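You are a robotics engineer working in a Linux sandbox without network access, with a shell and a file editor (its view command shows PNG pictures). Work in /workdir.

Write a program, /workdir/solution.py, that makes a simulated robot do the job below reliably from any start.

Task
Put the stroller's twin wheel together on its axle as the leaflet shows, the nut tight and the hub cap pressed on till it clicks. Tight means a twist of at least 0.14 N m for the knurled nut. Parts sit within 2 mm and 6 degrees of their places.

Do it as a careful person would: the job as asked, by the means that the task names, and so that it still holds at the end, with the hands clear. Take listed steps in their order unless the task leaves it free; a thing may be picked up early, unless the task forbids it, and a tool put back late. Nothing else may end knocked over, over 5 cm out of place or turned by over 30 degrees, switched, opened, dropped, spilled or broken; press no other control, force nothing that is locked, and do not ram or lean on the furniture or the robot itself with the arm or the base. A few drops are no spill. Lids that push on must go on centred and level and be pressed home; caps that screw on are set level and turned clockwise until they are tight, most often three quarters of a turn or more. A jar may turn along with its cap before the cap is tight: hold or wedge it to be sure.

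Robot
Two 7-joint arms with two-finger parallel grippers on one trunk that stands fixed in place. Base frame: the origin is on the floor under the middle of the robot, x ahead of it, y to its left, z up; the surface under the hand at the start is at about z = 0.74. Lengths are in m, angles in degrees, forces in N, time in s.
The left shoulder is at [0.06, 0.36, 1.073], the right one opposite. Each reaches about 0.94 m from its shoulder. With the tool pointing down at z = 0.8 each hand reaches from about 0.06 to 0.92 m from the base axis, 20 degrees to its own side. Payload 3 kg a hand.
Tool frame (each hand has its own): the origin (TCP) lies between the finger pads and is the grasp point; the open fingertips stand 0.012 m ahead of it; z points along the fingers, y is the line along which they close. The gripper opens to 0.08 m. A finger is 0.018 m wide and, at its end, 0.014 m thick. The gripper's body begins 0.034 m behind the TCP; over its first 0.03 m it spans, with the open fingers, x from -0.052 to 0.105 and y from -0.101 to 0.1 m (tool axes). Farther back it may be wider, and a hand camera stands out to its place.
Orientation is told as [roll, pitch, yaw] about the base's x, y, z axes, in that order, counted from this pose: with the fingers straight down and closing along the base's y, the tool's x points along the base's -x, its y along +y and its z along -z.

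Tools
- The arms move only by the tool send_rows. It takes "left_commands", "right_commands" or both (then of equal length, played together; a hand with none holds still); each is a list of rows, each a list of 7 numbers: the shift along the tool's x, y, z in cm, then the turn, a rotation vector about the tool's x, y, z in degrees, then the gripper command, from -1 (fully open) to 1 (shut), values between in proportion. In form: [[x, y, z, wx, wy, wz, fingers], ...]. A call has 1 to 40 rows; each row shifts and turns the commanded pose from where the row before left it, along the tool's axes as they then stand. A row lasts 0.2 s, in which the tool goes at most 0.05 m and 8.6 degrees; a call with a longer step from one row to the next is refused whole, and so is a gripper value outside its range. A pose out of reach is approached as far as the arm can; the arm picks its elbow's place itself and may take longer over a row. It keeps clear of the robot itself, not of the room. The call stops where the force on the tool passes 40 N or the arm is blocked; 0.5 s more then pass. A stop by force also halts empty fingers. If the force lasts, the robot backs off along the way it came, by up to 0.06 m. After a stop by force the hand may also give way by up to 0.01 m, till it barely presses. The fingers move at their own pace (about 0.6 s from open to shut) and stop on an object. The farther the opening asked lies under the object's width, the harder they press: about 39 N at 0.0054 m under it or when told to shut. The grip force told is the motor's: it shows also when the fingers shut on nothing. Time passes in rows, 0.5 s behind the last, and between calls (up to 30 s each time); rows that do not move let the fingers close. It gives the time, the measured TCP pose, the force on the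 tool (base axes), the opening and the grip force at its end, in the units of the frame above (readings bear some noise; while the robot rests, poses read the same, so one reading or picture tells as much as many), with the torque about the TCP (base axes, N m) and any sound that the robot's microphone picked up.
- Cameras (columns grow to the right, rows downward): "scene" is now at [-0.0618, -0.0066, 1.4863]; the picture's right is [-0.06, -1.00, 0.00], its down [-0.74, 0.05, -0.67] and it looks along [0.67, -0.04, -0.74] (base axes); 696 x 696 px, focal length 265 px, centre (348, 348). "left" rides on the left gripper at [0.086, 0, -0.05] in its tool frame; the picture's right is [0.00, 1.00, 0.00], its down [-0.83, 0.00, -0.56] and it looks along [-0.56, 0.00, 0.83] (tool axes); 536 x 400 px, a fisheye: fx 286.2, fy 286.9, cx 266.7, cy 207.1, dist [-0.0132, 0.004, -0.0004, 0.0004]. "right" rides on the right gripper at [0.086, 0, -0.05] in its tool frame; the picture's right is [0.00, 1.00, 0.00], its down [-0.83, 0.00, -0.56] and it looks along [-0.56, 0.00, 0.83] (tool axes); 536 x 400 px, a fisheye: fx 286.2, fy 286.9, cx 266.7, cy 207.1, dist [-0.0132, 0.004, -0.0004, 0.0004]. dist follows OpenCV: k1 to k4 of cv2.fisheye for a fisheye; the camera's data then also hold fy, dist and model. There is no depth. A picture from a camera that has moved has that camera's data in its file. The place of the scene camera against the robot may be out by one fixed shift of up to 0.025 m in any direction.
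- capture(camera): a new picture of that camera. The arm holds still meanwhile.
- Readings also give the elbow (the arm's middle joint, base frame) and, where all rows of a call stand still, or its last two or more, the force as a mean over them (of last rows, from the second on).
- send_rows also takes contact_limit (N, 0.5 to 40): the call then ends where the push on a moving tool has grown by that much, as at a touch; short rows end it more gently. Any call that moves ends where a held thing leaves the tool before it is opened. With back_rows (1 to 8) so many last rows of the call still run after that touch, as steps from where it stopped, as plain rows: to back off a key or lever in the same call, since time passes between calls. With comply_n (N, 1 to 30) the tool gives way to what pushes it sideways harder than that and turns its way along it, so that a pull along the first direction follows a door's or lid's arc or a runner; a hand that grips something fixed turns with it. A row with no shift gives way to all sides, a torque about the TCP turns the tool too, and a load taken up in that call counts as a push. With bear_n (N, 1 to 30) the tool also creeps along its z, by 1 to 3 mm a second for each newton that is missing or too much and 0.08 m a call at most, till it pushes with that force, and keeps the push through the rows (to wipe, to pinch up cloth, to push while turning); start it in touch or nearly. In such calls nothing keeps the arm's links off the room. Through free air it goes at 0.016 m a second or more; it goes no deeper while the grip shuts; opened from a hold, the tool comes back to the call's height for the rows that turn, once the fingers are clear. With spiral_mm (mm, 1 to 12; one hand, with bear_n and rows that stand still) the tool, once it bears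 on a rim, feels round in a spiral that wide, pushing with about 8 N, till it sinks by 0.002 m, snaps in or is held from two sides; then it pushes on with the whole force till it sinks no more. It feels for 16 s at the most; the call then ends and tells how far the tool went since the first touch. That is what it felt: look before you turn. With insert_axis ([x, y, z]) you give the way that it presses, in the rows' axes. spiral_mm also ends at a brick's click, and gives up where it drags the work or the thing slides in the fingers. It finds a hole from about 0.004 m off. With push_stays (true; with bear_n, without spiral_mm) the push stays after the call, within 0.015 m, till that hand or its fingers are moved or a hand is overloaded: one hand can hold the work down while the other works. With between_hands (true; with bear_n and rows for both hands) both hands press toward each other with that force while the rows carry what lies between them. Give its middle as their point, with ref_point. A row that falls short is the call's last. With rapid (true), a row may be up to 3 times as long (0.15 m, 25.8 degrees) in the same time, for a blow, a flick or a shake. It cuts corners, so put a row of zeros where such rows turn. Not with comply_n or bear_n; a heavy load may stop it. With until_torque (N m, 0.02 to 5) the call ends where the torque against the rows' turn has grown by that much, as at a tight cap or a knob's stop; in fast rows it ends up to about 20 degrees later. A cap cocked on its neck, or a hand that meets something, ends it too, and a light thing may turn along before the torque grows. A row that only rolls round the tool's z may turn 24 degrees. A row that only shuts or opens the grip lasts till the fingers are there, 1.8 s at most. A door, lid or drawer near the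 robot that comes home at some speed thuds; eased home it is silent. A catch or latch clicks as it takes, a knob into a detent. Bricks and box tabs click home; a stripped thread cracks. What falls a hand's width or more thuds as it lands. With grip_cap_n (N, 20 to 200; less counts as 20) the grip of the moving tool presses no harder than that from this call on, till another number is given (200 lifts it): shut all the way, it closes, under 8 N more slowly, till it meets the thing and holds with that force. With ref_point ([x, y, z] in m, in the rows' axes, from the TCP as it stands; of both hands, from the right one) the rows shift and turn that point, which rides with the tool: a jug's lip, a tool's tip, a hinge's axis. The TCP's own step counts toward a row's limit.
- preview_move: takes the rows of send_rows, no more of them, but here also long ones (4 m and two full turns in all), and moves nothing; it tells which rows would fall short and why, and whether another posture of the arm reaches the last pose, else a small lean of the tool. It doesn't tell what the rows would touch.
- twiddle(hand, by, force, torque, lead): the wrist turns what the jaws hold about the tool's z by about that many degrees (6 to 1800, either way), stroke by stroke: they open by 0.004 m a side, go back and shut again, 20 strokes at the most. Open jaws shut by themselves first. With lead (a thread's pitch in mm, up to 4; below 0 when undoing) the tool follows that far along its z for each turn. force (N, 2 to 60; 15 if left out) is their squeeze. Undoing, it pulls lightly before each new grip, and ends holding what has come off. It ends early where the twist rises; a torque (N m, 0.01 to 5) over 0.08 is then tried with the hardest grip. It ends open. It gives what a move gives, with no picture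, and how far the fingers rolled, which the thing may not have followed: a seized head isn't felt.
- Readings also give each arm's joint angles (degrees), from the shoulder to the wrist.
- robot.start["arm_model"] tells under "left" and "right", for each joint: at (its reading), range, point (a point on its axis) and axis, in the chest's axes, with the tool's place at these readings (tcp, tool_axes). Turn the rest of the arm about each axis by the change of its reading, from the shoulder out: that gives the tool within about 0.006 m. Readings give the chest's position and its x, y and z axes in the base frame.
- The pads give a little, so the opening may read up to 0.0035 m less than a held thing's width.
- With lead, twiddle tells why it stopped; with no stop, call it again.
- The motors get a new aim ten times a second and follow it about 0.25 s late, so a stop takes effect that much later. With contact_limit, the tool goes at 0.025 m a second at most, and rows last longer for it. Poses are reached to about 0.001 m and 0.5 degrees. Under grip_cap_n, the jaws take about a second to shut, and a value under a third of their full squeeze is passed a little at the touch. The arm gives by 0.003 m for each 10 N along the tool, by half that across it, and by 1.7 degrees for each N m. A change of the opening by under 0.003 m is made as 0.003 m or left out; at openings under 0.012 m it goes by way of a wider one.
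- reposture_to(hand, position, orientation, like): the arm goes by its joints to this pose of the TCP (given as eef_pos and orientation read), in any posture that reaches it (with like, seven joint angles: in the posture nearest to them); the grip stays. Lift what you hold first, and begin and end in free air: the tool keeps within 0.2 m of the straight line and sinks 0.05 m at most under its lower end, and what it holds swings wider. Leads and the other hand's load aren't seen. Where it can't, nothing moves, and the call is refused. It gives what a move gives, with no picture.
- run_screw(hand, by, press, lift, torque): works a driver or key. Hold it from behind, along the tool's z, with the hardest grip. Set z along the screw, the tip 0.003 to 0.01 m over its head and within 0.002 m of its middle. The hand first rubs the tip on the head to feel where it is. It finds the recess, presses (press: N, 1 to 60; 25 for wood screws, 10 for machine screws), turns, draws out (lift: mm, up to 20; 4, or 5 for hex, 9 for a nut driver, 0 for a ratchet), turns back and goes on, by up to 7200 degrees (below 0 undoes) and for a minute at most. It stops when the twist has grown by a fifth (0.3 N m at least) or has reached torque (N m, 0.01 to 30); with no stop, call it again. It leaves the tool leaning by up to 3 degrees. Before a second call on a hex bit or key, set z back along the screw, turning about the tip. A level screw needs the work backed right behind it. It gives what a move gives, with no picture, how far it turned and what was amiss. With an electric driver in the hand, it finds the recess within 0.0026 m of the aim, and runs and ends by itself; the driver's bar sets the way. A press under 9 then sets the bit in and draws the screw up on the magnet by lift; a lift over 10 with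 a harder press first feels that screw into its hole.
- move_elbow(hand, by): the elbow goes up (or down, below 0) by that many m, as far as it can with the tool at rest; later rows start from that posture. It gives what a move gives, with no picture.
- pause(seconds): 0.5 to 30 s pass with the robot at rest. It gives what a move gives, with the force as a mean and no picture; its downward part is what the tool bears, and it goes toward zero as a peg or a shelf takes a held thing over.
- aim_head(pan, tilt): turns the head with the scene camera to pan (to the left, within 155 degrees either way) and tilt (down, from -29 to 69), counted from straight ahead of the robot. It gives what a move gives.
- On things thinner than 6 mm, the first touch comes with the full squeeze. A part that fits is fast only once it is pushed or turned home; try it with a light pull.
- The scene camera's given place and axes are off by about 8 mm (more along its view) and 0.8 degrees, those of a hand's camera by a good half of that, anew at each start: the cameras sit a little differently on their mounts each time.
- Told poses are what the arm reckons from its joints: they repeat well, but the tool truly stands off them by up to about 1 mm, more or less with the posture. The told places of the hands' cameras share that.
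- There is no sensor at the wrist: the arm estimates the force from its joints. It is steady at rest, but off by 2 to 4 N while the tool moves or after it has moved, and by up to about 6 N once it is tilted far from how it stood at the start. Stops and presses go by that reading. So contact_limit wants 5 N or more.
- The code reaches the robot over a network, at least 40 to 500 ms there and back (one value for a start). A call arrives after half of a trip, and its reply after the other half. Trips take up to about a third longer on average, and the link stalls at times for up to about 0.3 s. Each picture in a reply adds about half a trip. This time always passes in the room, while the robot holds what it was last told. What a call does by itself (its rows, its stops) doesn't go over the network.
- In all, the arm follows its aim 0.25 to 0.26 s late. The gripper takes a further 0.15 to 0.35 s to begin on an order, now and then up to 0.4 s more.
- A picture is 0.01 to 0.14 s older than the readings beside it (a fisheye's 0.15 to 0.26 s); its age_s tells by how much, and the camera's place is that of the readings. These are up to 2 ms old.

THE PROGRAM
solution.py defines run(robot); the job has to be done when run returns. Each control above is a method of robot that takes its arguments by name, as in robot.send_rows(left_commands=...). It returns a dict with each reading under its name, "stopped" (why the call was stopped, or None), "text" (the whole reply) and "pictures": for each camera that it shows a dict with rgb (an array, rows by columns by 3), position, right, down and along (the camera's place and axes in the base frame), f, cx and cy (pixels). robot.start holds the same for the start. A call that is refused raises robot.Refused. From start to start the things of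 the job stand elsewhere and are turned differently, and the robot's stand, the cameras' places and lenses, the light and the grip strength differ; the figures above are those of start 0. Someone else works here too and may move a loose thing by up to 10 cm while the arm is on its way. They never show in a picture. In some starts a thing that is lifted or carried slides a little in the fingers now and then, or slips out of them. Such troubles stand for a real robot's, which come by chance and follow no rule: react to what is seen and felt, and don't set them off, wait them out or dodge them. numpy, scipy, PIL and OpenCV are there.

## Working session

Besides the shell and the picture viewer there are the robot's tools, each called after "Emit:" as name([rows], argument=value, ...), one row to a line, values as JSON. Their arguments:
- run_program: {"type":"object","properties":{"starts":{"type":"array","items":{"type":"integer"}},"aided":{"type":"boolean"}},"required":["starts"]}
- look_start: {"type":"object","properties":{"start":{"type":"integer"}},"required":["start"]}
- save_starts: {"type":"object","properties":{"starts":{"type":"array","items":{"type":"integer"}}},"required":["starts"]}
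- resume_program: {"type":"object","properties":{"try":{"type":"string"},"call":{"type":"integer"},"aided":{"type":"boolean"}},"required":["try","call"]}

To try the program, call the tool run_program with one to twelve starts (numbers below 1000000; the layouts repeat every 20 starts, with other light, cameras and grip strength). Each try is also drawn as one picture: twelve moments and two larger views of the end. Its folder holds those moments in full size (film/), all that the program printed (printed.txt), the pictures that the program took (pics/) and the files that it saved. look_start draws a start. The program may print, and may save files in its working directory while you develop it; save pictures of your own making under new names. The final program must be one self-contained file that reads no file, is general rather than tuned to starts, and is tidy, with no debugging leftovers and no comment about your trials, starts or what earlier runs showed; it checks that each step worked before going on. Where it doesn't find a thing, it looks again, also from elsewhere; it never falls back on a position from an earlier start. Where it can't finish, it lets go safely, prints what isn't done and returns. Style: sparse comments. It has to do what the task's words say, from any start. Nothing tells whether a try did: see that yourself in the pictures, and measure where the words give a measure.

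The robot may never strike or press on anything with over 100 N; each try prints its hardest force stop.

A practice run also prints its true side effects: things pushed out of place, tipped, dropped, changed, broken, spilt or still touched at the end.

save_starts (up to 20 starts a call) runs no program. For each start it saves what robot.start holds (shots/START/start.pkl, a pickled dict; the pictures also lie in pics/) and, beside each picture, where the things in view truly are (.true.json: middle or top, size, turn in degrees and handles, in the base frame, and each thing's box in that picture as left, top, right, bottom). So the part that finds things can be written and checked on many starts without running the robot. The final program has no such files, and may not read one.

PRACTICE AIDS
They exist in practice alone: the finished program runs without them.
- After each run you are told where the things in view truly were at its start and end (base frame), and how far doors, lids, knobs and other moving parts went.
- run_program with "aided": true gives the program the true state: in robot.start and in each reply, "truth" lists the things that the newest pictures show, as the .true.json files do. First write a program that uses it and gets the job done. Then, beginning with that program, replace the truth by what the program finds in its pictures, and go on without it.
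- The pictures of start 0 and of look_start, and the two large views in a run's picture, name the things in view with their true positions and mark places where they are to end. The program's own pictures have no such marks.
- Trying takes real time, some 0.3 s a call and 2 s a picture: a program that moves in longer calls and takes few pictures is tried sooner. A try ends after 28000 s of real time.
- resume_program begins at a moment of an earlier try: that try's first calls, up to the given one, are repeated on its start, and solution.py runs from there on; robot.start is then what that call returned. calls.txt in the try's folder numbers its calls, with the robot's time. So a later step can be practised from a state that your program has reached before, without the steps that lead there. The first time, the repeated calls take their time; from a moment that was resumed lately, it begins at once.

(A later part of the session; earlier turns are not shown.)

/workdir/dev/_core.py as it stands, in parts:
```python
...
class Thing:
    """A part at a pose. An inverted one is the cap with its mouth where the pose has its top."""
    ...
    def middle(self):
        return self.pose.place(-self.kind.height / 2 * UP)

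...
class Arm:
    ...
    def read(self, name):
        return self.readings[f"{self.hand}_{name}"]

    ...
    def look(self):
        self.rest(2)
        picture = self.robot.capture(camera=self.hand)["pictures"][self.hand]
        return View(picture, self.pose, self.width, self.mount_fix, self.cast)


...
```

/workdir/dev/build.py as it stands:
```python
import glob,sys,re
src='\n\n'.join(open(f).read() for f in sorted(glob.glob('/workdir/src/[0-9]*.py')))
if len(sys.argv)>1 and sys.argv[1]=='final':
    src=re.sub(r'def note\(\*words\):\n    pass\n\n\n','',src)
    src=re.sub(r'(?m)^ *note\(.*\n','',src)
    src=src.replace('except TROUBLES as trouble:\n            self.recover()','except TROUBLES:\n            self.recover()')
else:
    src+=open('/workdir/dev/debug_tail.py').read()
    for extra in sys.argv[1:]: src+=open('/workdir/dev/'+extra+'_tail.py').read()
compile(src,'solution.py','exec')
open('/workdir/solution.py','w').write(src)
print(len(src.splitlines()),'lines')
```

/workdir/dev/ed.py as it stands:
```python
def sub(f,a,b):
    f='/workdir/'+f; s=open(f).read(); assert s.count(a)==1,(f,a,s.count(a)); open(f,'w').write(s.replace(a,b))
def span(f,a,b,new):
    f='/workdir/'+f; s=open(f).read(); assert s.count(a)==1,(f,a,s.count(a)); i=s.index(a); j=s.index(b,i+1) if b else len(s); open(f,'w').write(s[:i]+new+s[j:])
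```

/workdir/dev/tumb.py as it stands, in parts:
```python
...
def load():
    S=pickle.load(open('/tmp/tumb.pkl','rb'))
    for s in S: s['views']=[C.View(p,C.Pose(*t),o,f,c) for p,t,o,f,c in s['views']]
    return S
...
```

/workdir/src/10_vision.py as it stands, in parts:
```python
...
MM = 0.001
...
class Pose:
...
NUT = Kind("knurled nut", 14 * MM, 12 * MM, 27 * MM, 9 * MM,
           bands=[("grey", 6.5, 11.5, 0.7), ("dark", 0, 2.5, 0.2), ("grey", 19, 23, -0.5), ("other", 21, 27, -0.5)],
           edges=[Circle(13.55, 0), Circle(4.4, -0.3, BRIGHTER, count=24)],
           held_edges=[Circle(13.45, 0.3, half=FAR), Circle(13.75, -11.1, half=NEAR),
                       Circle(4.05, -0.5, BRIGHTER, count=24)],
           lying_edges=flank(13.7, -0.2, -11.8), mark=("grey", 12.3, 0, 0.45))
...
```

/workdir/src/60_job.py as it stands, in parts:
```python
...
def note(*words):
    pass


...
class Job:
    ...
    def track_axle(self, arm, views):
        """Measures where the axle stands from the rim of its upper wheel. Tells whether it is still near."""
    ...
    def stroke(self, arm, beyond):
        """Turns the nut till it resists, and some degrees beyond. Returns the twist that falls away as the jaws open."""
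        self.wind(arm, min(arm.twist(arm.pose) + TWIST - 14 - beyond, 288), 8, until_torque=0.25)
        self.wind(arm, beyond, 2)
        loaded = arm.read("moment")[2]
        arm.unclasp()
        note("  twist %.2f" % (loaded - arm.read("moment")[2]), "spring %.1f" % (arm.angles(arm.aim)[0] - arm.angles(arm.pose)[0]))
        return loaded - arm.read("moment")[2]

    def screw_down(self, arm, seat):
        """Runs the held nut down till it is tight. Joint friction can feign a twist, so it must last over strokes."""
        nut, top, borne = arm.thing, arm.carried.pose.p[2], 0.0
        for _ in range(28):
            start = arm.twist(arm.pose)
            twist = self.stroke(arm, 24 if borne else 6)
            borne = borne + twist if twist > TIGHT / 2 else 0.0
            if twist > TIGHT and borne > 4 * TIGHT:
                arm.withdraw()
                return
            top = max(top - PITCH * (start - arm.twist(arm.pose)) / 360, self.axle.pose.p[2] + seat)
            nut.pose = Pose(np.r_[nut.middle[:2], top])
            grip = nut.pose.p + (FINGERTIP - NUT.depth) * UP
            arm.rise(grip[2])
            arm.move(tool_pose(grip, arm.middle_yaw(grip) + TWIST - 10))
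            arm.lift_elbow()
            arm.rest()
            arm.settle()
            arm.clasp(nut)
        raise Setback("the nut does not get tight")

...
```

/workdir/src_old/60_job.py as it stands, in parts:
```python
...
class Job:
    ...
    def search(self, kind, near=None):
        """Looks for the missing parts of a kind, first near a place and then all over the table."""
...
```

```bash
cd /workdir/dev; python3 - <<'E'
import pickle
log=pickle.load(open('/workdir/runs/042_start713/tap.pkl','rb'))
for n in (2042,2043,2044,2045,2046):
    name,k,r=log[n]; print(n,name,{a:b for a,b in k.items() if 'commands' not in a},len(k.get('right_commands',[])),r['right_eef_pos'],r['right_orientation'],r['right_grip_width'],r['right_grasp_force'],r['right_wrist_force'],r['right_moment'],r['stopped'])
print(log[2044][2]['text'][:900])
E
```

```text
2042 send_rows {} 2 [0.5914, 0.0172, 0.8714] [0.0, 0.1, -139.7] 0.0253 31.8 [0.5, 1.9, -0.1] [0.04, 0.1, -0.05] None
2043 send_rows {'bear_n': 14.0, 'ref_point': [-0.00025956608496653313, 0.0, 0.0033383610671241576], 'until_torque': 0.25} 35 [0.5919, 0.0168, 0.8705] [0.2, 0.4, -142.7] 0.0253 32.3 [2.5, 0.6, -0.2] [-0.02, 0.0, 0.0] stopped in row 6 (right hand): the torque grew by the amount asked; the commanded pose is now the measured one
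2044 send_rows {'bear_n': 14.0, 'ref_point': [-0.00025956608496653313, 0.0, 0.0033383610671241576]} 16 [0.5982, 0.0167, 0.8679] [-0.1, 1.2, -166.8] 0.0198 32.2 [13.1, -1.4, 14.0] [-0.08, 0.29, -0.08] None
2045 send_rows {} 2 [0.5995, 0.0184, 0.8695] [-0.2, 1.6, -166.9] 0.038 0.1 [3.7, -0.5, 1.0] [0.09, 0.22, -0.09] None
2046 send_rows {} 2 [0.5996, 0.0184, 0.8695] [-0.2, 1.6, -166.9] 0.038 0.0 [3.9, -0.8, 0.9] [0.11, 0.24, -0.08] None
time_s: 3689.6
left_eef_pos: [0.5004, 0.3798, 0.9799]
left_orientation: [-0.1, 0.2, -90.0]
left_wrist_force: [-0.5, 2.5, 0.9]
left_moment: [-0.37, -0.07, 0.06]
left_grip_width: 0.0795
left_grasp_force: 0.1
left_joint angles: [-2.2, -10.7, -0.3, 145.5, -0.3, 45.4, -92.3]
left_elbow: [0.082, 0.361, 1.3992]
right_eef_pos: [0.5982, 0.0167, 0.8679]
right_orientation: [-0.1, 1.2, -166.8]
right_wrist_force: [13.1, -1.4, 14.0]
right_moment: [-0.08, 0.29, -0.08]
right_grip_width: 0.0198
right_grasp_force: 32.2
right_joint angles: [33.0, 32.8, 2.3, 103.7, -2.4, 42.4, -156.5]
right_elbow: [0.2601, -0.2261, 1.2941]
right joints allow a turn about the tool's z of: [310.0, -80.0]
chest position: [-0.0, -0.0003, 1.073]
chest axes: [[1.0, 0.0, 0.0], [0.0, 1.0, 0.0001], [0.0, -0.0001, 1.0]]
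head pan, tilt: [-4.2, 46.8]
```

```bash
cd /workdir/dev; python3 - <<'E'
import pickle,numpy as np
log=pickle.load(open('/workdir/runs/042_start713/tap.pkl','rb'))
for n in range(1900,2112):
    name,k,r=log[n]
    if name=='capture': print(n,[(t['name'][:4],t['centre'][:2],t['yaw']) for t in r['truth'] if t['name'] in('knurled nut','axle wheel')]); continue
    if 'bear_n' in k or (r['right_grasp_force']>10 and log[n-1][2].get('right_grasp_force',0)<5):
        print(n,'B' if 'bear_n' in k else 'clasp',np.round((np.array(r['right_eef_pos'][:2])-[0.586,0.014])*1e3,1),r['right_eef_pos'][2],r['right_orientation'],r['right_grip_width'],r['right_wrist_force'],np.round(np.array(k.get('ref_point',[0,0,0]))*1e3,1))
E
```

```text
1900 clasp [ 0.7 -0.9] 0.9101 [0.0, -0.2, -139.6] 0.0255 [1.5, -0.1, 1.1] [0. 0. 0.]
1903 [('axle', [0.587, 0.014], -177.0), ('knur', [0.587, 0.014], -26.0)]
1904 clasp [ 0.2 -1.4] 0.8832 [0.0, 0.5, -139.7] 0.0255 [3.6, 0.5, -1.8] [0. 0. 0.]
1908 [('axle', [0.587, 0.014], -177.0), ('knur', [0.587, 0.014], -26.0)]
1909 B [ 1.  -0.8] 0.8775 [0.2, 0.3, -43.7] 0.0255 [-3.5, -4.1, 14.4] [ 0.3 -0.2  4. ]
1910 B [ 1.  -0.8] 0.8775 [0.2, 0.3, -49.5] 0.0255 [-3.3, -4.1, 12.3] [ 0.3 -0.2  4. ]
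1920 clasp [ 0.9 -0.9] 0.8773 [0.2, 0.0, -139.3] 0.0255 [2.6, 0.4, 0.3] [0. 0. 0.]
1921 B [ 1.3 -0.6] 0.8759 [0.3, -0.1, -43.5] 0.0255 [-1.1, -2.4, 11.3] [0. 0. 3.]
1922 B [ 1.3 -0.6] 0.8758 [0.4, 0.0, -49.6] 0.0255 [0.0, -3.9, 14.3] [0. 0. 3.]
1933 clasp [1.6 0. ] 0.876 [0.1, -0.3, -139.6] 0.0255 [1.3, 2.2, -0.7] [0. 0. 0.]
1934 B [0.7 0.4] 0.8753 [0.1, -0.4, -43.2] 0.0255 [-6.5, -1.0, 15.3] [0.3 0.  2.5]
1935 B [0.9 0.4] 0.8753 [0.1, -0.4, -49.5] 0.0255 [-6.7, 0.6, 13.9] [0.3 0.  2.5]
1946 clasp [ 0.9 -0.3] 0.8749 [0.0, -0.2, -139.7] 0.0255 [3.2, -3.6, -0.1] [0. 0. 0.]
1947 B [ 1.6 -0.6] 0.874 [0.0, -0.3, -43.5] 0.0255 [-1.2, -6.1, 13.6] [0.5 0.  2.7]
1948 B [ 1.6 -0.6] 0.8739 [0.0, -0.3, -49.6] 0.0255 [-1.7, -4.9, 14.3] [0.5 0.  2.7]
1959 clasp [ 1.6 -0.4] 0.8738 [-0.3, -0.2, -139.6] 0.0255 [5.6, -2.4, -1.6] [0. 0. 0.]
1960 B [ 1.5 -0.1] 0.8727 [0.2, -0.4, -43.4] 0.0255 [-2.1, -4.8, 14.4] [-0.1  0.   2.5]
1961 B [ 1.6 -0.1] 0.8727 [0.2, -0.4, -49.4] 0.0255 [-3.9, -4.7, 14.2] [-0.1  0.   2.5]
1971 clasp [1.9 0. ] 0.8732 [-0.2, 0.0, -139.8] 0.0255 [1.2, 0.2, -0.8] [0. 0. 0.]
1972 B [1.7 0.2] 0.8717 [0.3, 0.2, -44.0] 0.0255 [-4.8, -4.8, 15.5] [-0.3 -0.   2.7]
1973 B [1.7 0.2] 0.8716 [0.3, 0.3, -50.0] 0.0255 [-5.1, -3.0, 12.4] [-0.3 -0.   2.7]
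1981 clasp [ 2.  -0.1] 0.8717 [0.0, -0.2, -139.6] 0.0255 [2.2, 0.0, -2.8] [0. 0. 0.]
1982 B [ 2.1 -0.2] 0.8709 [-0.1, -0.3, 65.7] 0.0255 [3.6, -0.3, 1.5] [-0.   0.   2.3]
1983 B [ 2.1 -0.2] 0.8709 [-0.2, -0.5, 59.8] 0.0255 [-1.2, -3.0, 14.4] [-0.   0.   2.3]
1994 clasp [2.4 0.1] 0.8721 [-0.2, -0.2, -139.8] 0.027 [3.9, -2.4, -1.2] [0. 0. 0.]
1995 B [1.9 0.3] 0.8685 [0.3, -0.3, -43.7] 0.0272 [1.8, -4.8, 14.4] [-0.4  0.   3.1]
1996 B [1.9 0.4] 0.8684 [0.3, -0.2, -49.8] 0.0272 [2.6, -3.4, 12.0] [-0.4  0.   3.1]
2004 clasp [ 2.2 -0.1] 0.8709 [0.0, 0.3, -139.6] 0.027 [2.8, -0.3, 0.7] [0. 0. 0.]
2005 B [ 2.9 -0.7] 0.8682 [0.2, 0.4, 123.6] 0.0265 [1.6, -0.5, 0.4] [0.1 0.  2.7]
2006 B [ 2.9 -0.7] 0.8677 [-0.4, 0.2, 117.9] 0.027 [-2.4, -5.9, 14.7] [0.1 0.  2.7]
2017 clasp [ 1.7 -0.3] 0.8708 [0.1, 0.1, -139.8] 0.0255 [0.0, 1.6, -0.9] [0. 0. 0.]
2018 B [1.9 0. ] 0.8695 [0.1, 0.4, -140.5] 0.0255 [2.0, 1.1, 1.2] [0.6 0.  2.6]
2019 B [3.9 0.7] 0.8661 [-0.2, 0.8, -164.4] 0.0272 [2.3, -2.2, 12.4] [0.6 0.  2.6]
2030 clasp [3.9 1.5] 0.8713 [0.1, -0.1, -140.1] 0.0255 [0.0, 1.8, -2.4] [0. 0. 0.]
2031 B [3.5 1.5] 0.8697 [0.1, -0.1, -141.0] 0.0255 [1.6, 0.0, -0.1] [1. 0. 3.]
2032 B [4.7 1.9] 0.8686 [0.2, 0.0, -146.5] 0.026 [-2.7, -3.3, 12.1] [1. 0. 3.]
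2042 clasp [5.4 3.2] 0.8714 [0.0, 0.1, -139.7] 0.0253 [0.5, 1.9, -0.1] [0. 0. 0.]
2043 B [5.9 2.8] 0.8705 [0.2, 0.4, -142.7] 0.0253 [2.5, 0.6, -0.2] [-0.3  0.   3.3]
2044 B [12.2  2.7] 0.8679 [-0.1, 1.2, -166.8] 0.0198 [13.1, -1.4, 14.0] [-0.3  0.   3.3]
2055 [('axle', [0.585, 0.021], -173.0), ('knur', [0.585, 0.021], -19.0)]
2058 [('axle', [0.585, 0.021], -173.0), ('knur', [0.585, 0.021], -19.0)]
2063 [('axle', [0.585, 0.021], -173.0), ('knur', [0.585, 0.021], -19.0)]
2067 [('axle', [0.585, 0.021], -173.0), ('knur', [0.585, 0.021], -19.0)]
2071 [('axle', [0.585, 0.021], -173.0), ('knur', [0.585, 0.021], -19.0)]
2080 B [ -86.2 -393.7] 0.9802 [0.0, 0.2, 90.0] 0.038 [2.1, 0.7, -0.6] [-0.1 -0.   3.4]
2081 B [ -86.5 -393.8] 0.9804 [0.0, 0.2, 90.0] 0.038 [2.2, 0.7, -0.8] [-0.1 -0.   3.4]
2093 B [ -86.3 -393.9] 0.9802 [0.0, 0.2, 90.0] 0.038 [1.5, -0.6, -0.5] [-0.3  0.   2.6]
2094 B [ -86.7 -393.7] 0.9805 [0.0, 0.2, 90.0] 0.038 [1.4, -0.7, -0.6] [-0.3  0.   2.6]
2106 B [ -86.2 -393.8] 0.9802 [0.0, 0.2, 90.0] 0.038 [1.2, -0.2, -0.8] [-0.4  0.   2. ]
2107 B [ -86.7 -393.7] 0.9805 [0.0, 0.2, 90.0] 0.038 [1.1, -0.5, -0.5] [-0.4  0.   2. ]
```

```bash
cd /workdir/dev; python3 - <<'E'
from ed import *
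sub('src/60_job.py','24 if borne else 6','16 if borne else 6')
sub('src/60_job.py','''            nut.pose = Pose(np.r_[nut.middle[:2], top])
''','''            # Jaws that slip round a tight nut walk off its middle.
            centre = self.tip if self.track_axle(arm, [arm.look()]) else nut.middle
            note("  centre", np.round((centre - nut.middle)[:2] / MM, 1), Thing(NUT, Pose(np.r_[centre[:2], top])))
            nut.pose = Pose(np.r_[centre[:2], top])
''')
sub('src/60_job.py','"""Turns the nut till it resists, and some degrees beyond. Returns the twist that falls away as the jaws open."""','"""Turns the nut till it resists, and some degrees on. Returns the twist that falls away as the jaws open."""')
E
cd ..; python3 dev/build.py side2
```

```text
2011 lines
```

Emit:
resume_program(try="035_start713", call=354, aided=true)

```text
start 713: the program ran to its end; ended at 1573 s after 776 calls; force stops 0; side effects: none; picture: runs/044_start713/film.png
truly, at the start (base frame, m): axle wheel middle [0.586, 0.014, 0.807], turned -178.0 degrees; brake ring middle [0.498, 0.14, 0.751], turned 135.0 degrees; nylon washer middle [0.573, 0.21, 0.759], turned -90.0 degrees; ball bearing middle [0.643, 0.245, 0.761], turned -90.0 degrees; spacer sleeve middle [0.79, 0.214, 0.761], turned 110.0 degrees; ball bearing middle [0.643, 0.305, 0.761], turned -90.0 degrees; nylon washer middle [0.573, 0.265, 0.759], turned -90.0 degrees; loose wheel middle [0.724, -0.177, 0.763], turned 77.0 degrees; nylon washer middle [0.573, 0.32, 0.759], turned -90.0 degrees; leg bracket middle [0.764, 0.043, 0.766], turned -118.0 degrees; knurled nut middle [0.536, -0.095, 0.756], turned 165.0 degrees; hub cap middle [0.602, -0.348, 0.765], turned 94.0 degrees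; blue work board middle [0.658, -0.015, 0.749], turned -90.0 degrees
truly, at the end (base frame, m): axle wheel middle [0.587, 0.017, 0.807], turned -179.0 degrees; brake ring middle [0.587, 0.017, 0.78], turned 45.0 degrees; loose wheel middle [0.587, 0.017, 0.838], turned 105.0 degrees; nylon washer middle [0.587, 0.017, 0.853], turned -136.0 degrees; leg bracket middle [0.587, 0.019, 0.805], turned -116.0 degrees; knurled nut middle [0.587, 0.017, 0.862], turned -29.0 degrees; hub cap middle [0.587, 0.017, 0.859], turned 135.0 degrees
The twin wheel is assembled, with the nut tight and the cap clicked on.
cpu 26 s; flags: #487 p91  knurled nut slipped out of the fingers spirals 1
```

```bash
cd /workdir/dev; f=$(ls -d ../runs/044*); grep -n "TIP\|grip .*brack\|laid\|inspect \[brack\|twist\|centre\|SETBACK" $f/log.txt | cut -c1-170 | head -70
```

```text
14: 574 #87 p21 inspect [brack 0.729,0.057,0.7691 t90 q0.64 err -0.9,-1.3,0.1 T90]
15: 574 #87 p21 TIP None [brack 0.729,0.057,0.7691 t90 q0.86 err -0.9,-1.3,0.1 T90]
16: 574 #87 p21 grip left [-123.    0.    0.] open 0.050 firm 0 gr 0 cost 30.2 [brack 0.729,0.057,0.7691 t90 q0.86 err -0.9,-1.3,0.1 T90]
20: 615 #104 p22 laid [ 0.9  -0.12 -0.25] [-123.    0.    0.] [brack 0.387,-0.000,0.7588 t90 q0.00 err -343.1,-58.1,-10.2 T90]
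23: 640 #124 p26 inspect [brack 0.387,0.000,0.7588 t90 q0.69 err -1.1,-1.8,-0.2 T90]
24: 640 #124 p26 TIP ('left', array([-125.,    0.,    0.])) [brack 0.387,0.000,0.7588 t90 q0.86 err -1.1,-1.8,-0.2 T90]
27: 681 #152 p28 inspect [brack 0.376,0.007,0.7558 t7 q0.57 err -0.4,-4.0,-0.2 T180]
28: 681 #152 p28 grip left [-90.  -2.   0.] open 0.056 firm 1 gr 0 cost 3.5 [brack 0.376,0.007,0.7558 t7 q0.86 err -0.4,-4.0,-0.2 T180]
138:1116 #487 p91 SETBACK the knurled nut slipped out of the fingers
154:1184 #534 p99   twist 0.02 spring 0.0
156:1185 #536 p100   centre [0.5 0.1] [nut 0.586,0.015,0.8682 t0 q0.00 err 0.2,-0.1,0.2 T0 axleyaw [-179.0]]
159:1214 #548 p100   twist 0.03 spring -0.0
161:1215 #550 p101   centre [0.  0.6] [nut 0.586,0.015,0.8673 t0 q0.00 err -0.7,0.1,-0.7 T0 axleyaw [-179.0]]
164:1239 #563 p101   twist -0.01 spring 0.0
166:1240 #565 p102   centre [-0.   0.7] [nut 0.587,0.015,0.8671 t0 q0.00 err 0.1,-0.3,0.1 T0 axleyaw [-179.0]]
169:1258 #578 p102   twist -0.02 spring 0.1
171:1259 #580 p103   centre [-0.2  0.6] [nut 0.587,0.014,0.8668 t0 q0.00 err 0.3,-1.0,-0.2 T0 axleyaw [-179.0]]
174:1283 #593 p103   twist 0.00 spring 0.2
176:1284 #595 p104   centre [ 1.1 -0.5] [nut 0.587,0.016,0.8659 t0 q0.00 err 0.2,-0.1,-0.1 T0 axleyaw [180.0]]
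179:1312 #608 p104   twist -0.01 spring 0.0
181:1313 #610 p105   centre [ 1.2 -0.6] [nut 0.587,0.016,0.8650 t0 q0.00 err 0.2,-0.5,-0.0 T0 axleyaw [180.0]]
184:1342 #623 p105   twist 0.00 spring 0.0
186:1343 #625 p106   centre [ 0.6 -0.2] [nut 0.587,0.017,0.8640 t0 q0.00 err -0.8,-0.2,0.0 T0 axleyaw [179.0]]
189:1371 #638 p106   twist 0.01 spring 0.0
191:1372 #640 p107   centre [0.1 0.5] [nut 0.587,0.017,0.8631 t0 q0.00 err -0.6,0.1,0.1 T0 axleyaw [179.0]]
194:1405 #653 p107   twist 0.01 spring 0.0
196:1406 #655 p108   centre [ 0.4 -0.2] [nut 0.587,0.017,0.8622 t0 q0.00 err -0.8,0.4,0.2 T0 axleyaw [179.0]]
199:1430 #668 p108   twist 0.24 spring -0.1
201:1431 #670 p109   centre [0.1 1.4] [nut 0.587,0.017,0.8621 t0 q0.00 err -0.1,-0.3,0.1 T0 axleyaw [-180.0]]
204:1450 #683 p109   twist 0.17 spring -0.0
206:1452 #685 p110   centre [-1.6 -0.4] [nut 0.588,0.017,0.8621 t0 q0.00 err 0.7,-0.0,0.1 T0 axleyaw [-180.0]]
209:1467 #698 p110   twist 0.20 spring -0.1
211:1468 #700 p111   centre [-3.3 -0.5] [nut 0.588,0.017,0.8621 t0 q0.00 err 0.8,0.0,0.1 T0 axleyaw [-179.0]]
214:1484 #712 p111   twist 0.30 spring -0.1
```

```bash
cd /workdir; python3 dev/build.py
```

```text
1980 lines
```

Emit:
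run_program(starts=[706,713,721,728,735,742,750,759], aided=true)

```text
start 706: the program ran to its end; ended at 1405 s after 923 calls; force stops 0; side effects: none; picture: runs/045_start706/film.png
truly, at the start (base frame, m): axle wheel middle [0.482, -0.117, 0.804], turned -137.0 degrees; brake ring middle [0.405, 0.034, 0.744], turned 23.0 degrees; nylon washer middle [0.573, 0.16, 0.759], turned -90.0 degrees; ball bearing middle [0.643, 0.195, 0.761], turned -90.0 degrees; spacer sleeve middle [0.633, 0.151, 0.761], turned 81.0 degrees; ball bearing middle [0.643, 0.255, 0.761], turned -90.0 degrees; nylon washer middle [0.573, 0.215, 0.759], turned -90.0 degrees; loose wheel middle [0.693, -0.265, 0.763], turned -70.0 degrees; nylon washer middle [0.573, 0.27, 0.759], turned -90.0 degrees; leg bracket middle [0.71, 0.062, 0.766], turned -14.0 degrees; knurled nut middle [0.509, 0.018, 0.756], turned 118.0 degrees; hub cap middle [0.574, -0.418, 0.765], turned 104.0 degrees; blue work board middle [0.658, -0.065, 0.749], turned -90.0 degrees; orange toddler top middle [0.929, 0.318, 0.764], its own corners (two of the hem, then the upper outer ends) [[0.942, 0.414, 0.745], [1.017, 0.232, 0.743], [0.953, 0.275, 0.748], [0.874, 0.312, 0.743]], the middle of its top edge [0.995, 0.342, 0.741], 20% lying open
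truly, at the end (base frame, m): axle wheel middle [0.609, -0.074, 0.807], turned -150.0 degrees; brake ring middle [0.609, -0.074, 0.78], turned 6.0 degrees; loose wheel middle [0.609, -0.074, 0.838], turned -23.0 degrees; nylon washer middle [0.609, -0.074, 0.853], turned -144.0 degrees; leg bracket middle [0.609, -0.072, 0.805], turned -102.0 degrees; knurled nut middle [0.609, -0.074, 0.862], turned -50.0 degrees; hub cap middle [0.609, -0.074, 0.859], turned 158.0 degrees; blue work board middle [0.659, -0.065, 0.749], turned -90.0 degrees
The twin wheel is assembled, with the nut tight and the cap clicked on.
cpu 28 s; flags: #601 p108  knurled nut slipped out of the fingers spirals 5

start 713: the program ran to its end; ended at 1245 s after 885 calls; force stops 0; side effects: none; picture: runs/045_start713/film.png
truly, at the start (base frame, m): axle wheel middle [0.586, 0.014, 0.807], turned -178.0 degrees; brake ring middle [0.498, 0.14, 0.751], turned 135.0 degrees; nylon washer middle [0.573, 0.21, 0.759], turned -90.0 degrees; ball bearing middle [0.643, 0.245, 0.761], turned -90.0 degrees; spacer sleeve middle [0.79, 0.214, 0.761], turned 110.0 degrees; ball bearing middle [0.643, 0.305, 0.761], turned -90.0 degrees; nylon washer middle [0.573, 0.265, 0.759], turned -90.0 degrees; loose wheel middle [0.724, -0.177, 0.763], turned 77.0 degrees; nylon washer middle [0.573, 0.32, 0.759], turned -90.0 degrees; leg bracket middle [0.764, 0.043, 0.766], turned -118.0 degrees; knurled nut middle [0.536, -0.095, 0.756], turned 165.0 degrees; hub cap middle [0.602, -0.348, 0.765], turned 94.0 degrees; blue work board middle [0.658, -0.015, 0.749], turned -90.0 degrees
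truly, at the end (base frame, m): axle wheel middle [0.615, 0.066, 0.807], turned 174.0 degrees; brake ring middle [0.615, 0.066, 0.78], turned 35.0 degrees; loose wheel middle [0.615, 0.066, 0.838], turned 102.0 degrees; nylon washer middle [0.615, 0.066, 0.853], turned 129.0 degrees; leg bracket middle [0.616, 0.067, 0.805], turned -118.0 degrees; knurled nut middle [0.615, 0.066, 0.862], turned -50.0 degrees; hub cap middle [0.615, 0.066, 0.859], turned 136.0 degrees
The twin wheel is assembled, with the nut tight and the cap clicked on.
cpu 26 s; flags: #68 p17  right camera's views of the axle wheel do not agree | #317 p66  spacer sleeve slipped out of the fingers spirals 0

start 721: the program ran to its end; ended at 1853 s after 1136 calls; force stops 0; side effects: none; picture: runs/045_start721/film.png
truly, at the start (base frame, m): axle wheel middle [0.606, -0.086, 0.807], turned -99.0 degrees; brake ring middle [0.693, 0.039, 0.754], turned 87.0 degrees; nylon washer middle [0.623, 0.16, 0.759], turned -90.0 degrees; ball bearing middle [0.693, 0.195, 0.761], turned -90.0 degrees; spacer sleeve middle [0.802, 0.23, 0.761], turned -105.0 degrees; ball bearing middle [0.693, 0.255, 0.761], turned -90.0 degrees; nylon washer middle [0.623, 0.215, 0.759], turned -90.0 degrees; loose wheel middle [0.781, -0.239, 0.763], turned 85.0 degrees; nylon washer middle [0.623, 0.27, 0.759], turned -90.0 degrees; leg bracket middle [0.796, 0.036, 0.766], turned -68.0 degrees; knurled nut middle [0.612, 0.027, 0.756], turned 64.0 degrees; hub cap middle [0.548, -0.372, 0.762], turned 131.0 degrees; blue work board middle [0.708, -0.065, 0.749], turned -90.0 degrees
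truly, at the end (base frame, m): axle wheel middle [0.617, -0.087, 0.807], turned -104.0 degrees; brake ring middle [0.617, -0.088, 0.78], turned 57.0 degrees; loose wheel middle [0.618, -0.087, 0.838], turned 109.0 degrees; leg bracket middle [0.618, -0.086, 0.805], turned -110.0 degrees; hub cap middle [0.618, -0.087, 0.859], turned -16.0 degrees; blue work board middle [0.709, -0.066, 0.749], turned -90.0 degrees
The twin wheel is assembled, with the nut tight and the cap clicked on.
cpu 44 s; flags: #233 p46  spacer sleeve slipped out of the fingers | #862 p133  hub cap slipped out of the fingers spirals 0

start 728: the program ran to its end; ended at 1367 s after 903 calls; force stops 0; side effects: none; picture: runs/045_start728/film.png
truly, at the start (base frame, m): axle wheel middle [0.576, 0.07, 0.804], turned 138.0 degrees; brake ring middle [0.546, -0.105, 0.744], turned 91.0 degrees; nylon washer middle [0.673, 0.21, 0.759], turned -90.0 degrees; ball bearing middle [0.743, 0.245, 0.761], turned -90.0 degrees; spacer sleeve middle [0.721, 0.191, 0.761], turned -102.0 degrees; ball bearing middle [0.743, 0.305, 0.761], turned -90.0 degrees; nylon washer middle [0.673, 0.265, 0.759], turned -90.0 degrees; loose wheel middle [0.807, -0.179, 0.763], turned 89.0 degrees; nylon washer middle [0.673, 0.32, 0.759], turned -90.0 degrees; leg bracket middle [0.854, 0.155, 0.766], turned 85.0 degrees; knurled nut middle [0.697, -0.113, 0.756], turned 59.0 degrees; hub cap middle [0.619, -0.378, 0.765], turned 66.0 degrees; blue work board middle [0.758, -0.015, 0.749], turned -90.0 degrees
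truly, at the end (base frame, m): axle wheel middle [0.511, 0.086, 0.797], turned 105.0 degrees; brake ring middle [0.511, 0.086, 0.77], turned 82.0 degrees; loose wheel middle [0.512, 0.086, 0.828], turned 85.0 degrees; nylon washer middle [0.511, 0.086, 0.843], turned 121.0 degrees; leg bracket middle [0.511, 0.088, 0.795], turned -77.0 degrees; knurled nut middle [0.511, 0.086, 0.852], turned -175.0 degrees; hub cap middle [0.512, 0.086, 0.849], turned 120.0 degrees
The twin wheel is assembled, with the nut tight and the cap clicked on.
cpu 28 s; flags: #352 p64  leg bracket is not where it was spirals 1

start 735: the program ran to its end; ended at 1318 s after 876 calls; force stops 0; side effects: none; picture: runs/045_start735/film.png
truly, at the start (base frame, m): axle wheel middle [0.59, -0.138, 0.805], turned -167.0 degrees; brake ring middle [0.671, 0.095, 0.754], turned 2.0 degrees; nylon washer middle [0.673, 0.21, 0.759], turned -90.0 degrees; ball bearing middle [0.743, 0.245, 0.761], turned -90.0 degrees; spacer sleeve middle [0.884, 0.288, 0.761], turned -147.0 degrees; ball bearing middle [0.743, 0.305, 0.761], turned -90.0 degrees; nylon washer middle [0.673, 0.265, 0.759], turned -90.0 degrees; loose wheel middle [0.793, -0.215, 0.763], turned -70.0 degrees; nylon washer middle [0.673, 0.32, 0.759], turned -90.0 degrees; leg bracket middle [0.788, -0.022, 0.766], turned 7.0 degrees; knurled nut middle [0.617, 0.018, 0.756], turned 108.0 degrees; hub cap middle [0.698, -0.371, 0.765], turned 90.0 degrees
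truly, at the end (base frame, m): axle wheel middle [0.465, -0.083, 0.797], turned -169.0 degrees; brake ring middle [0.465, -0.083, 0.77], turned -22.0 degrees; loose wheel middle [0.465, -0.083, 0.828], turned -48.0 degrees; leg bracket middle [0.465, -0.081, 0.795], turned -74.0 degrees; knurled nut middle [0.465, -0.083, 0.852], turned -136.0 degrees; hub cap middle [0.465, -0.083, 0.849], turned 144.0 degrees
The twin wheel is assembled, with the nut tight and the cap clicked on.
cpu 26 s; flags:  spirals 3

start 742: the program ran to its end; ended at 1198 s after 835 calls; force stops 0; side effects: none; picture: runs/045_start742/film.png
truly, at the start (base frame, m): axle wheel middle [0.718, -0.015, 0.807], turned -90.0 degrees; brake ring middle [0.551, 0.048, 0.744], turned 43.0 degrees; nylon washer middle [0.673, 0.21, 0.759], turned -90.0 degrees; ball bearing middle [0.743, 0.245, 0.761], turned -90.0 degrees; spacer sleeve middle [0.796, 0.276, 0.761], turned 178.0 degrees; ball bearing middle [0.743, 0.305, 0.761], turned -90.0 degrees; nylon washer middle [0.673, 0.265, 0.759], turned -90.0 degrees; loose wheel middle [0.846, -0.212, 0.763], turned -175.0 degrees; nylon washer middle [0.673, 0.32, 0.759], turned -90.0 degrees; leg bracket middle [0.848, 0.108, 0.766], turned 85.0 degrees; knurled nut middle [0.571, -0.108, 0.746], turned -165.0 degrees; hub cap middle [0.629, -0.355, 0.765], turned -158.0 degrees; blue work board middle [0.758, -0.015, 0.749], turned -90.0 degrees
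truly, at the end (base frame, m): axle wheel middle [0.72, -0.011, 0.807], turned -92.0 degrees; brake ring middle [0.72, -0.011, 0.78], turned 28.0 degrees; loose wheel middle [0.72, -0.012, 0.838], turned -104.0 degrees; nylon washer middle [0.72, -0.011, 0.853], turned -121.0 degrees; leg bracket middle [0.72, -0.01, 0.805], turned -81.0 degrees; knurled nut middle [0.72, -0.011, 0.862], turned 9.0 degrees; hub cap middle [0.72, -0.012, 0.859], turned -115.0 degrees
The twin wheel is assembled, with the nut tight and the cap clicked on.
cpu 25 s; flags:  spirals 2

start 750: the program ran to its end; ended at 1220 s after 844 calls; force stops 0; side effects: none; picture: runs/045_start750/film.png
truly, at the start (base frame, m): axle wheel middle [0.533, -0.069, 0.804], turned -85.0 degrees; brake ring middle [0.654, 0.076, 0.754], turned -54.0 degrees; nylon washer middle [0.623, 0.16, 0.759], turned -90.0 degrees; ball bearing middle [0.693, 0.195, 0.761], turned -90.0 degrees; spacer sleeve middle [0.753, 0.18, 0.761], turned -69.0 degrees; ball bearing middle [0.693, 0.255, 0.761], turned -90.0 degrees; nylon washer middle [0.623, 0.215, 0.759], turned -90.0 degrees; loose wheel middle [0.755, -0.157, 0.763], turned -152.0 degrees; nylon washer middle [0.623, 0.27, 0.759], turned -90.0 degrees; leg bracket middle [0.838, 0.099, 0.766], turned -93.0 degrees; knurled nut middle [0.618, -0.21, 0.756], turned -90.0 degrees; hub cap middle [0.651, -0.435, 0.765], turned -170.0 degrees; blue work board middle [0.708, -0.065, 0.749], turned -90.0 degrees
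truly, at the end (base frame, m): axle wheel middle [0.45, -0.08, 0.797], turned -103.0 degrees; brake ring middle [0.451, -0.08, 0.77], turned -96.0 degrees; loose wheel middle [0.45, -0.08, 0.828], turned -144.0 degrees; nylon washer middle [0.45, -0.08, 0.843], turned -156.0 degrees; leg bracket middle [0.451, -0.079, 0.795], turned -111.0 degrees; knurled nut middle [0.45, -0.08, 0.852], turned 43.0 degrees; hub cap middle [0.45, -0.08, 0.849], turned -108.0 degrees; blue work board middle [0.708, -0.065, 0.749], turned -90.0 degrees
The twin wheel is assembled, with the nut tight and the cap clicked on.
cpu 25 s; flags:  spirals 2

start 759: the program ran to its end; ended at 1319 s after 893 calls; force stops 0; side effects: none; picture: runs/045_start759/film.png
truly, at the start (base frame, m): axle wheel middle [0.619, -0.07, 0.807], turned -90.0 degrees; brake ring middle [0.532, 0.052, 0.754], turned -88.0 degrees; nylon washer middle [0.572, 0.155, 0.759], turned -90.0 degrees; ball bearing middle [0.642, 0.191, 0.761], turned -90.0 degrees; spacer sleeve middle [0.574, 0.108, 0.761], turned 127.0 degrees; ball bearing middle [0.641, 0.251, 0.761], turned -90.0 degrees; nylon washer middle [0.572, 0.21, 0.759], turned -90.0 degrees; loose wheel middle [0.724, -0.266, 0.763], turned -163.0 degrees; nylon washer middle [0.571, 0.265, 0.759], turned -90.0 degrees; leg bracket middle [0.769, 0.06, 0.766], turned -110.0 degrees; knurled nut middle [0.502, -0.16, 0.752], turned 93.0 degrees; hub cap middle [0.498, -0.373, 0.761], turned -88.0 degrees; blue work board middle [0.659, -0.069, 0.749], turned -90.0 degrees; orange toddler top middle [0.929, 0.318, 0.764], its own corners (two of the hem, then the upper outer ends) [[0.942, 0.414, 0.745], [1.017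, 0.232, 0.743], [0.953, 0.275, 0.748], [0.874, 0.312, 0.743]], the middle of its top edge [0.995, 0.342, 0.741], 20% lying open
truly, at the end (base frame, m): axle wheel middle [0.62, -0.069, 0.807], turned -75.0 degrees; brake ring middle [0.621, -0.069, 0.78], turned -86.0 degrees; loose wheel middle [0.62, -0.069, 0.838], turned -111.0 degrees; nylon washer middle [0.62, -0.069, 0.853], turned -111.0 degrees; leg bracket middle [0.621, -0.068, 0.805], turned -100.0 degrees; knurled nut middle [0.62, -0.069, 0.862], turned -97.0 degrees; hub cap middle [0.62, -0.069, 0.859], turned 6.0 degrees; blue work board middle [0.66, -0.069, 0.749], turned -90.0 degrees
The twin wheel is assembled, with the nut tight and the cap clicked on.
cpu 26 s; flags:  spirals 2
```

```bash
cd /workdir/dev; for f in ../runs/045*; do echo $(basename $f) $(grep -o "twist [-0-9.]*" $f/log.txt | awk '{printf "%s ", $2}') " | centre err max" $(grep "  centre" $f/log.txt | grep -o "err [-0-9.,]*" | tr -d 'er ' | awk -F, '{d=sqrt($1*$1+$2*$2); if(d>m)m=d} END{print m}'); done
```

```text
045_start706 0.03 0.00 0.02 0.01 0.01 0.02 0.02 0.02 0.01 0.01 0.02 0.01 0.02 0.33 0.25 0.29  | centre err max 1.31529
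045_start713 0.00 0.00 0.03 -0.03 0.01 0.04 0.01 0.00 0.01 0.25 0.39 0.46  | centre err max 1.43178
045_start721 0.03 0.02 -0.05 0.01 0.00 0.01 0.02 0.02 0.05 0.21 0.18 0.14 0.17 0.13 0.28  | centre err max 1.08167
045_start728 0.02 0.01 -0.02 0.00 0.01 0.01 0.02 0.00 0.02 0.34 0.31 0.22  | centre err max 1.47648
045_start735 0.01 0.02 0.03 -0.03 0.03 0.00 0.03 0.03 0.02 0.31 0.34 0.29  | centre err max 1.36015
045_start742 0.02 0.02 0.03 0.02 -0.01 0.02 0.02 0.24 0.21 0.24 0.22  | centre err max 0.905539
045_start750 0.06 -0.03 0.02 -0.02 0.03 0.01 0.01 0.21 0.20 0.15 0.25  | centre err max 1.42127
045_start759 0.01 0.02 0.03 0.02 0.01 0.00 0.00 0.23 0.00 0.30 0.05 0.12 0.57 0.22  | centre err max 2.06155
```

```bash
cd /workdir/dev; cat > nutyaw.py <<'E'
import pickle,numpy as np,glob,sys,re
for f in sorted(glob.glob('/workdir/runs/%s*/tap.pkl'%sys.argv[1])):
    log=pickle.load(open(f,'rb')); L=open(f.replace('tap.pkl','log.txt')).read().splitlines()
    out=[]
    for i,l in enumerate(L):
        m=re.search(r'#(\d+) p\d+ +twist (\S+)',l)
        if not m or float(m.group(2))<0.1 and not out: continue
        n=int(m.group(1)); r=next(r for name,k,r in log[n:] if name=='capture')
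        T={t['name']:t for t in r['truth']}; h='left' if 'left_commands' in log[n][1] else 'right'
        g=log[n-1][2]
        a,b=T.get('axle wheel',{}).get('yaw',np.nan),T.get('knurled nut',{}).get('yaw',np.nan)
        out.append('%s:ax%.0f,rel%.0f,Mz%.2f'%(m.group(2),a,(b-a+180)%360-180,g[h+'_moment'][2]))
    print(f.split('/')[-2],h,'grip',g[h+'_grasp_force'],*out)
E
python3 nutyaw.py 045
```

```text
045_start706 right grip 27.0 0.33:ax-147,rel100,Mz0.46 0.25:ax-150,rel99,Mz0.42 0.29:ax-150,rel100,Mz0.52
045_start713 right grip 32.2 0.25:ax175,rel136,Mz0.22 0.39:ax174,rel136,Mz0.41 0.46:ax174,rel136,Mz0.53
045_start721 left grip 21.8 0.21:ax-102,rel-37,Mz0.13 0.18:ax-103,rel-45,Mz0.18 0.14:ax-104,rel-46,Mz0.26 0.17:ax-104,rel-46,Mz0.22 0.13:ax-103,rel-46,Mz0.23 0.28:ax-104,rel-46,Mz0.29
045_start728 right grip 25.8 0.34:ax134,rel79,Mz0.40 0.31:ax107,rel79,Mz0.48 0.22:ax105,rel80,Mz0.34
045_start735 left grip 20.9 0.31:ax-165,rel33,Mz0.26 0.34:ax-169,rel32,Mz0.09 0.29:ax-169,rel33,Mz0.22
045_start742 right grip 28.2 0.24:ax-92,rel104,Mz0.21 0.21:ax-92,rel101,Mz0.33 0.24:ax-92,rel101,Mz0.32 0.22:ax-92,rel101,Mz0.43
045_start750 right grip 28.3 0.21:ax-88,rel152,Mz0.15 0.20:ax-94,rel146,Mz0.15 0.15:ax-98,rel146,Mz0.06 0.25:ax-103,rel146,Mz0.34
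045_start759 right grip 44.9 0.23:ax-89,rel-21,Mz0.14 0.00:ax-86,rel-25,Mz-0.06 0.30:ax-84,rel-25,Mz0.28 0.05:ax-81,rel-26,Mz0.01 0.12:ax-78,rel-22,Mz0.06 0.57:ax-79,rel-25,Mz0.55 0.22:ax-75,rel-22,Mz0.24
```

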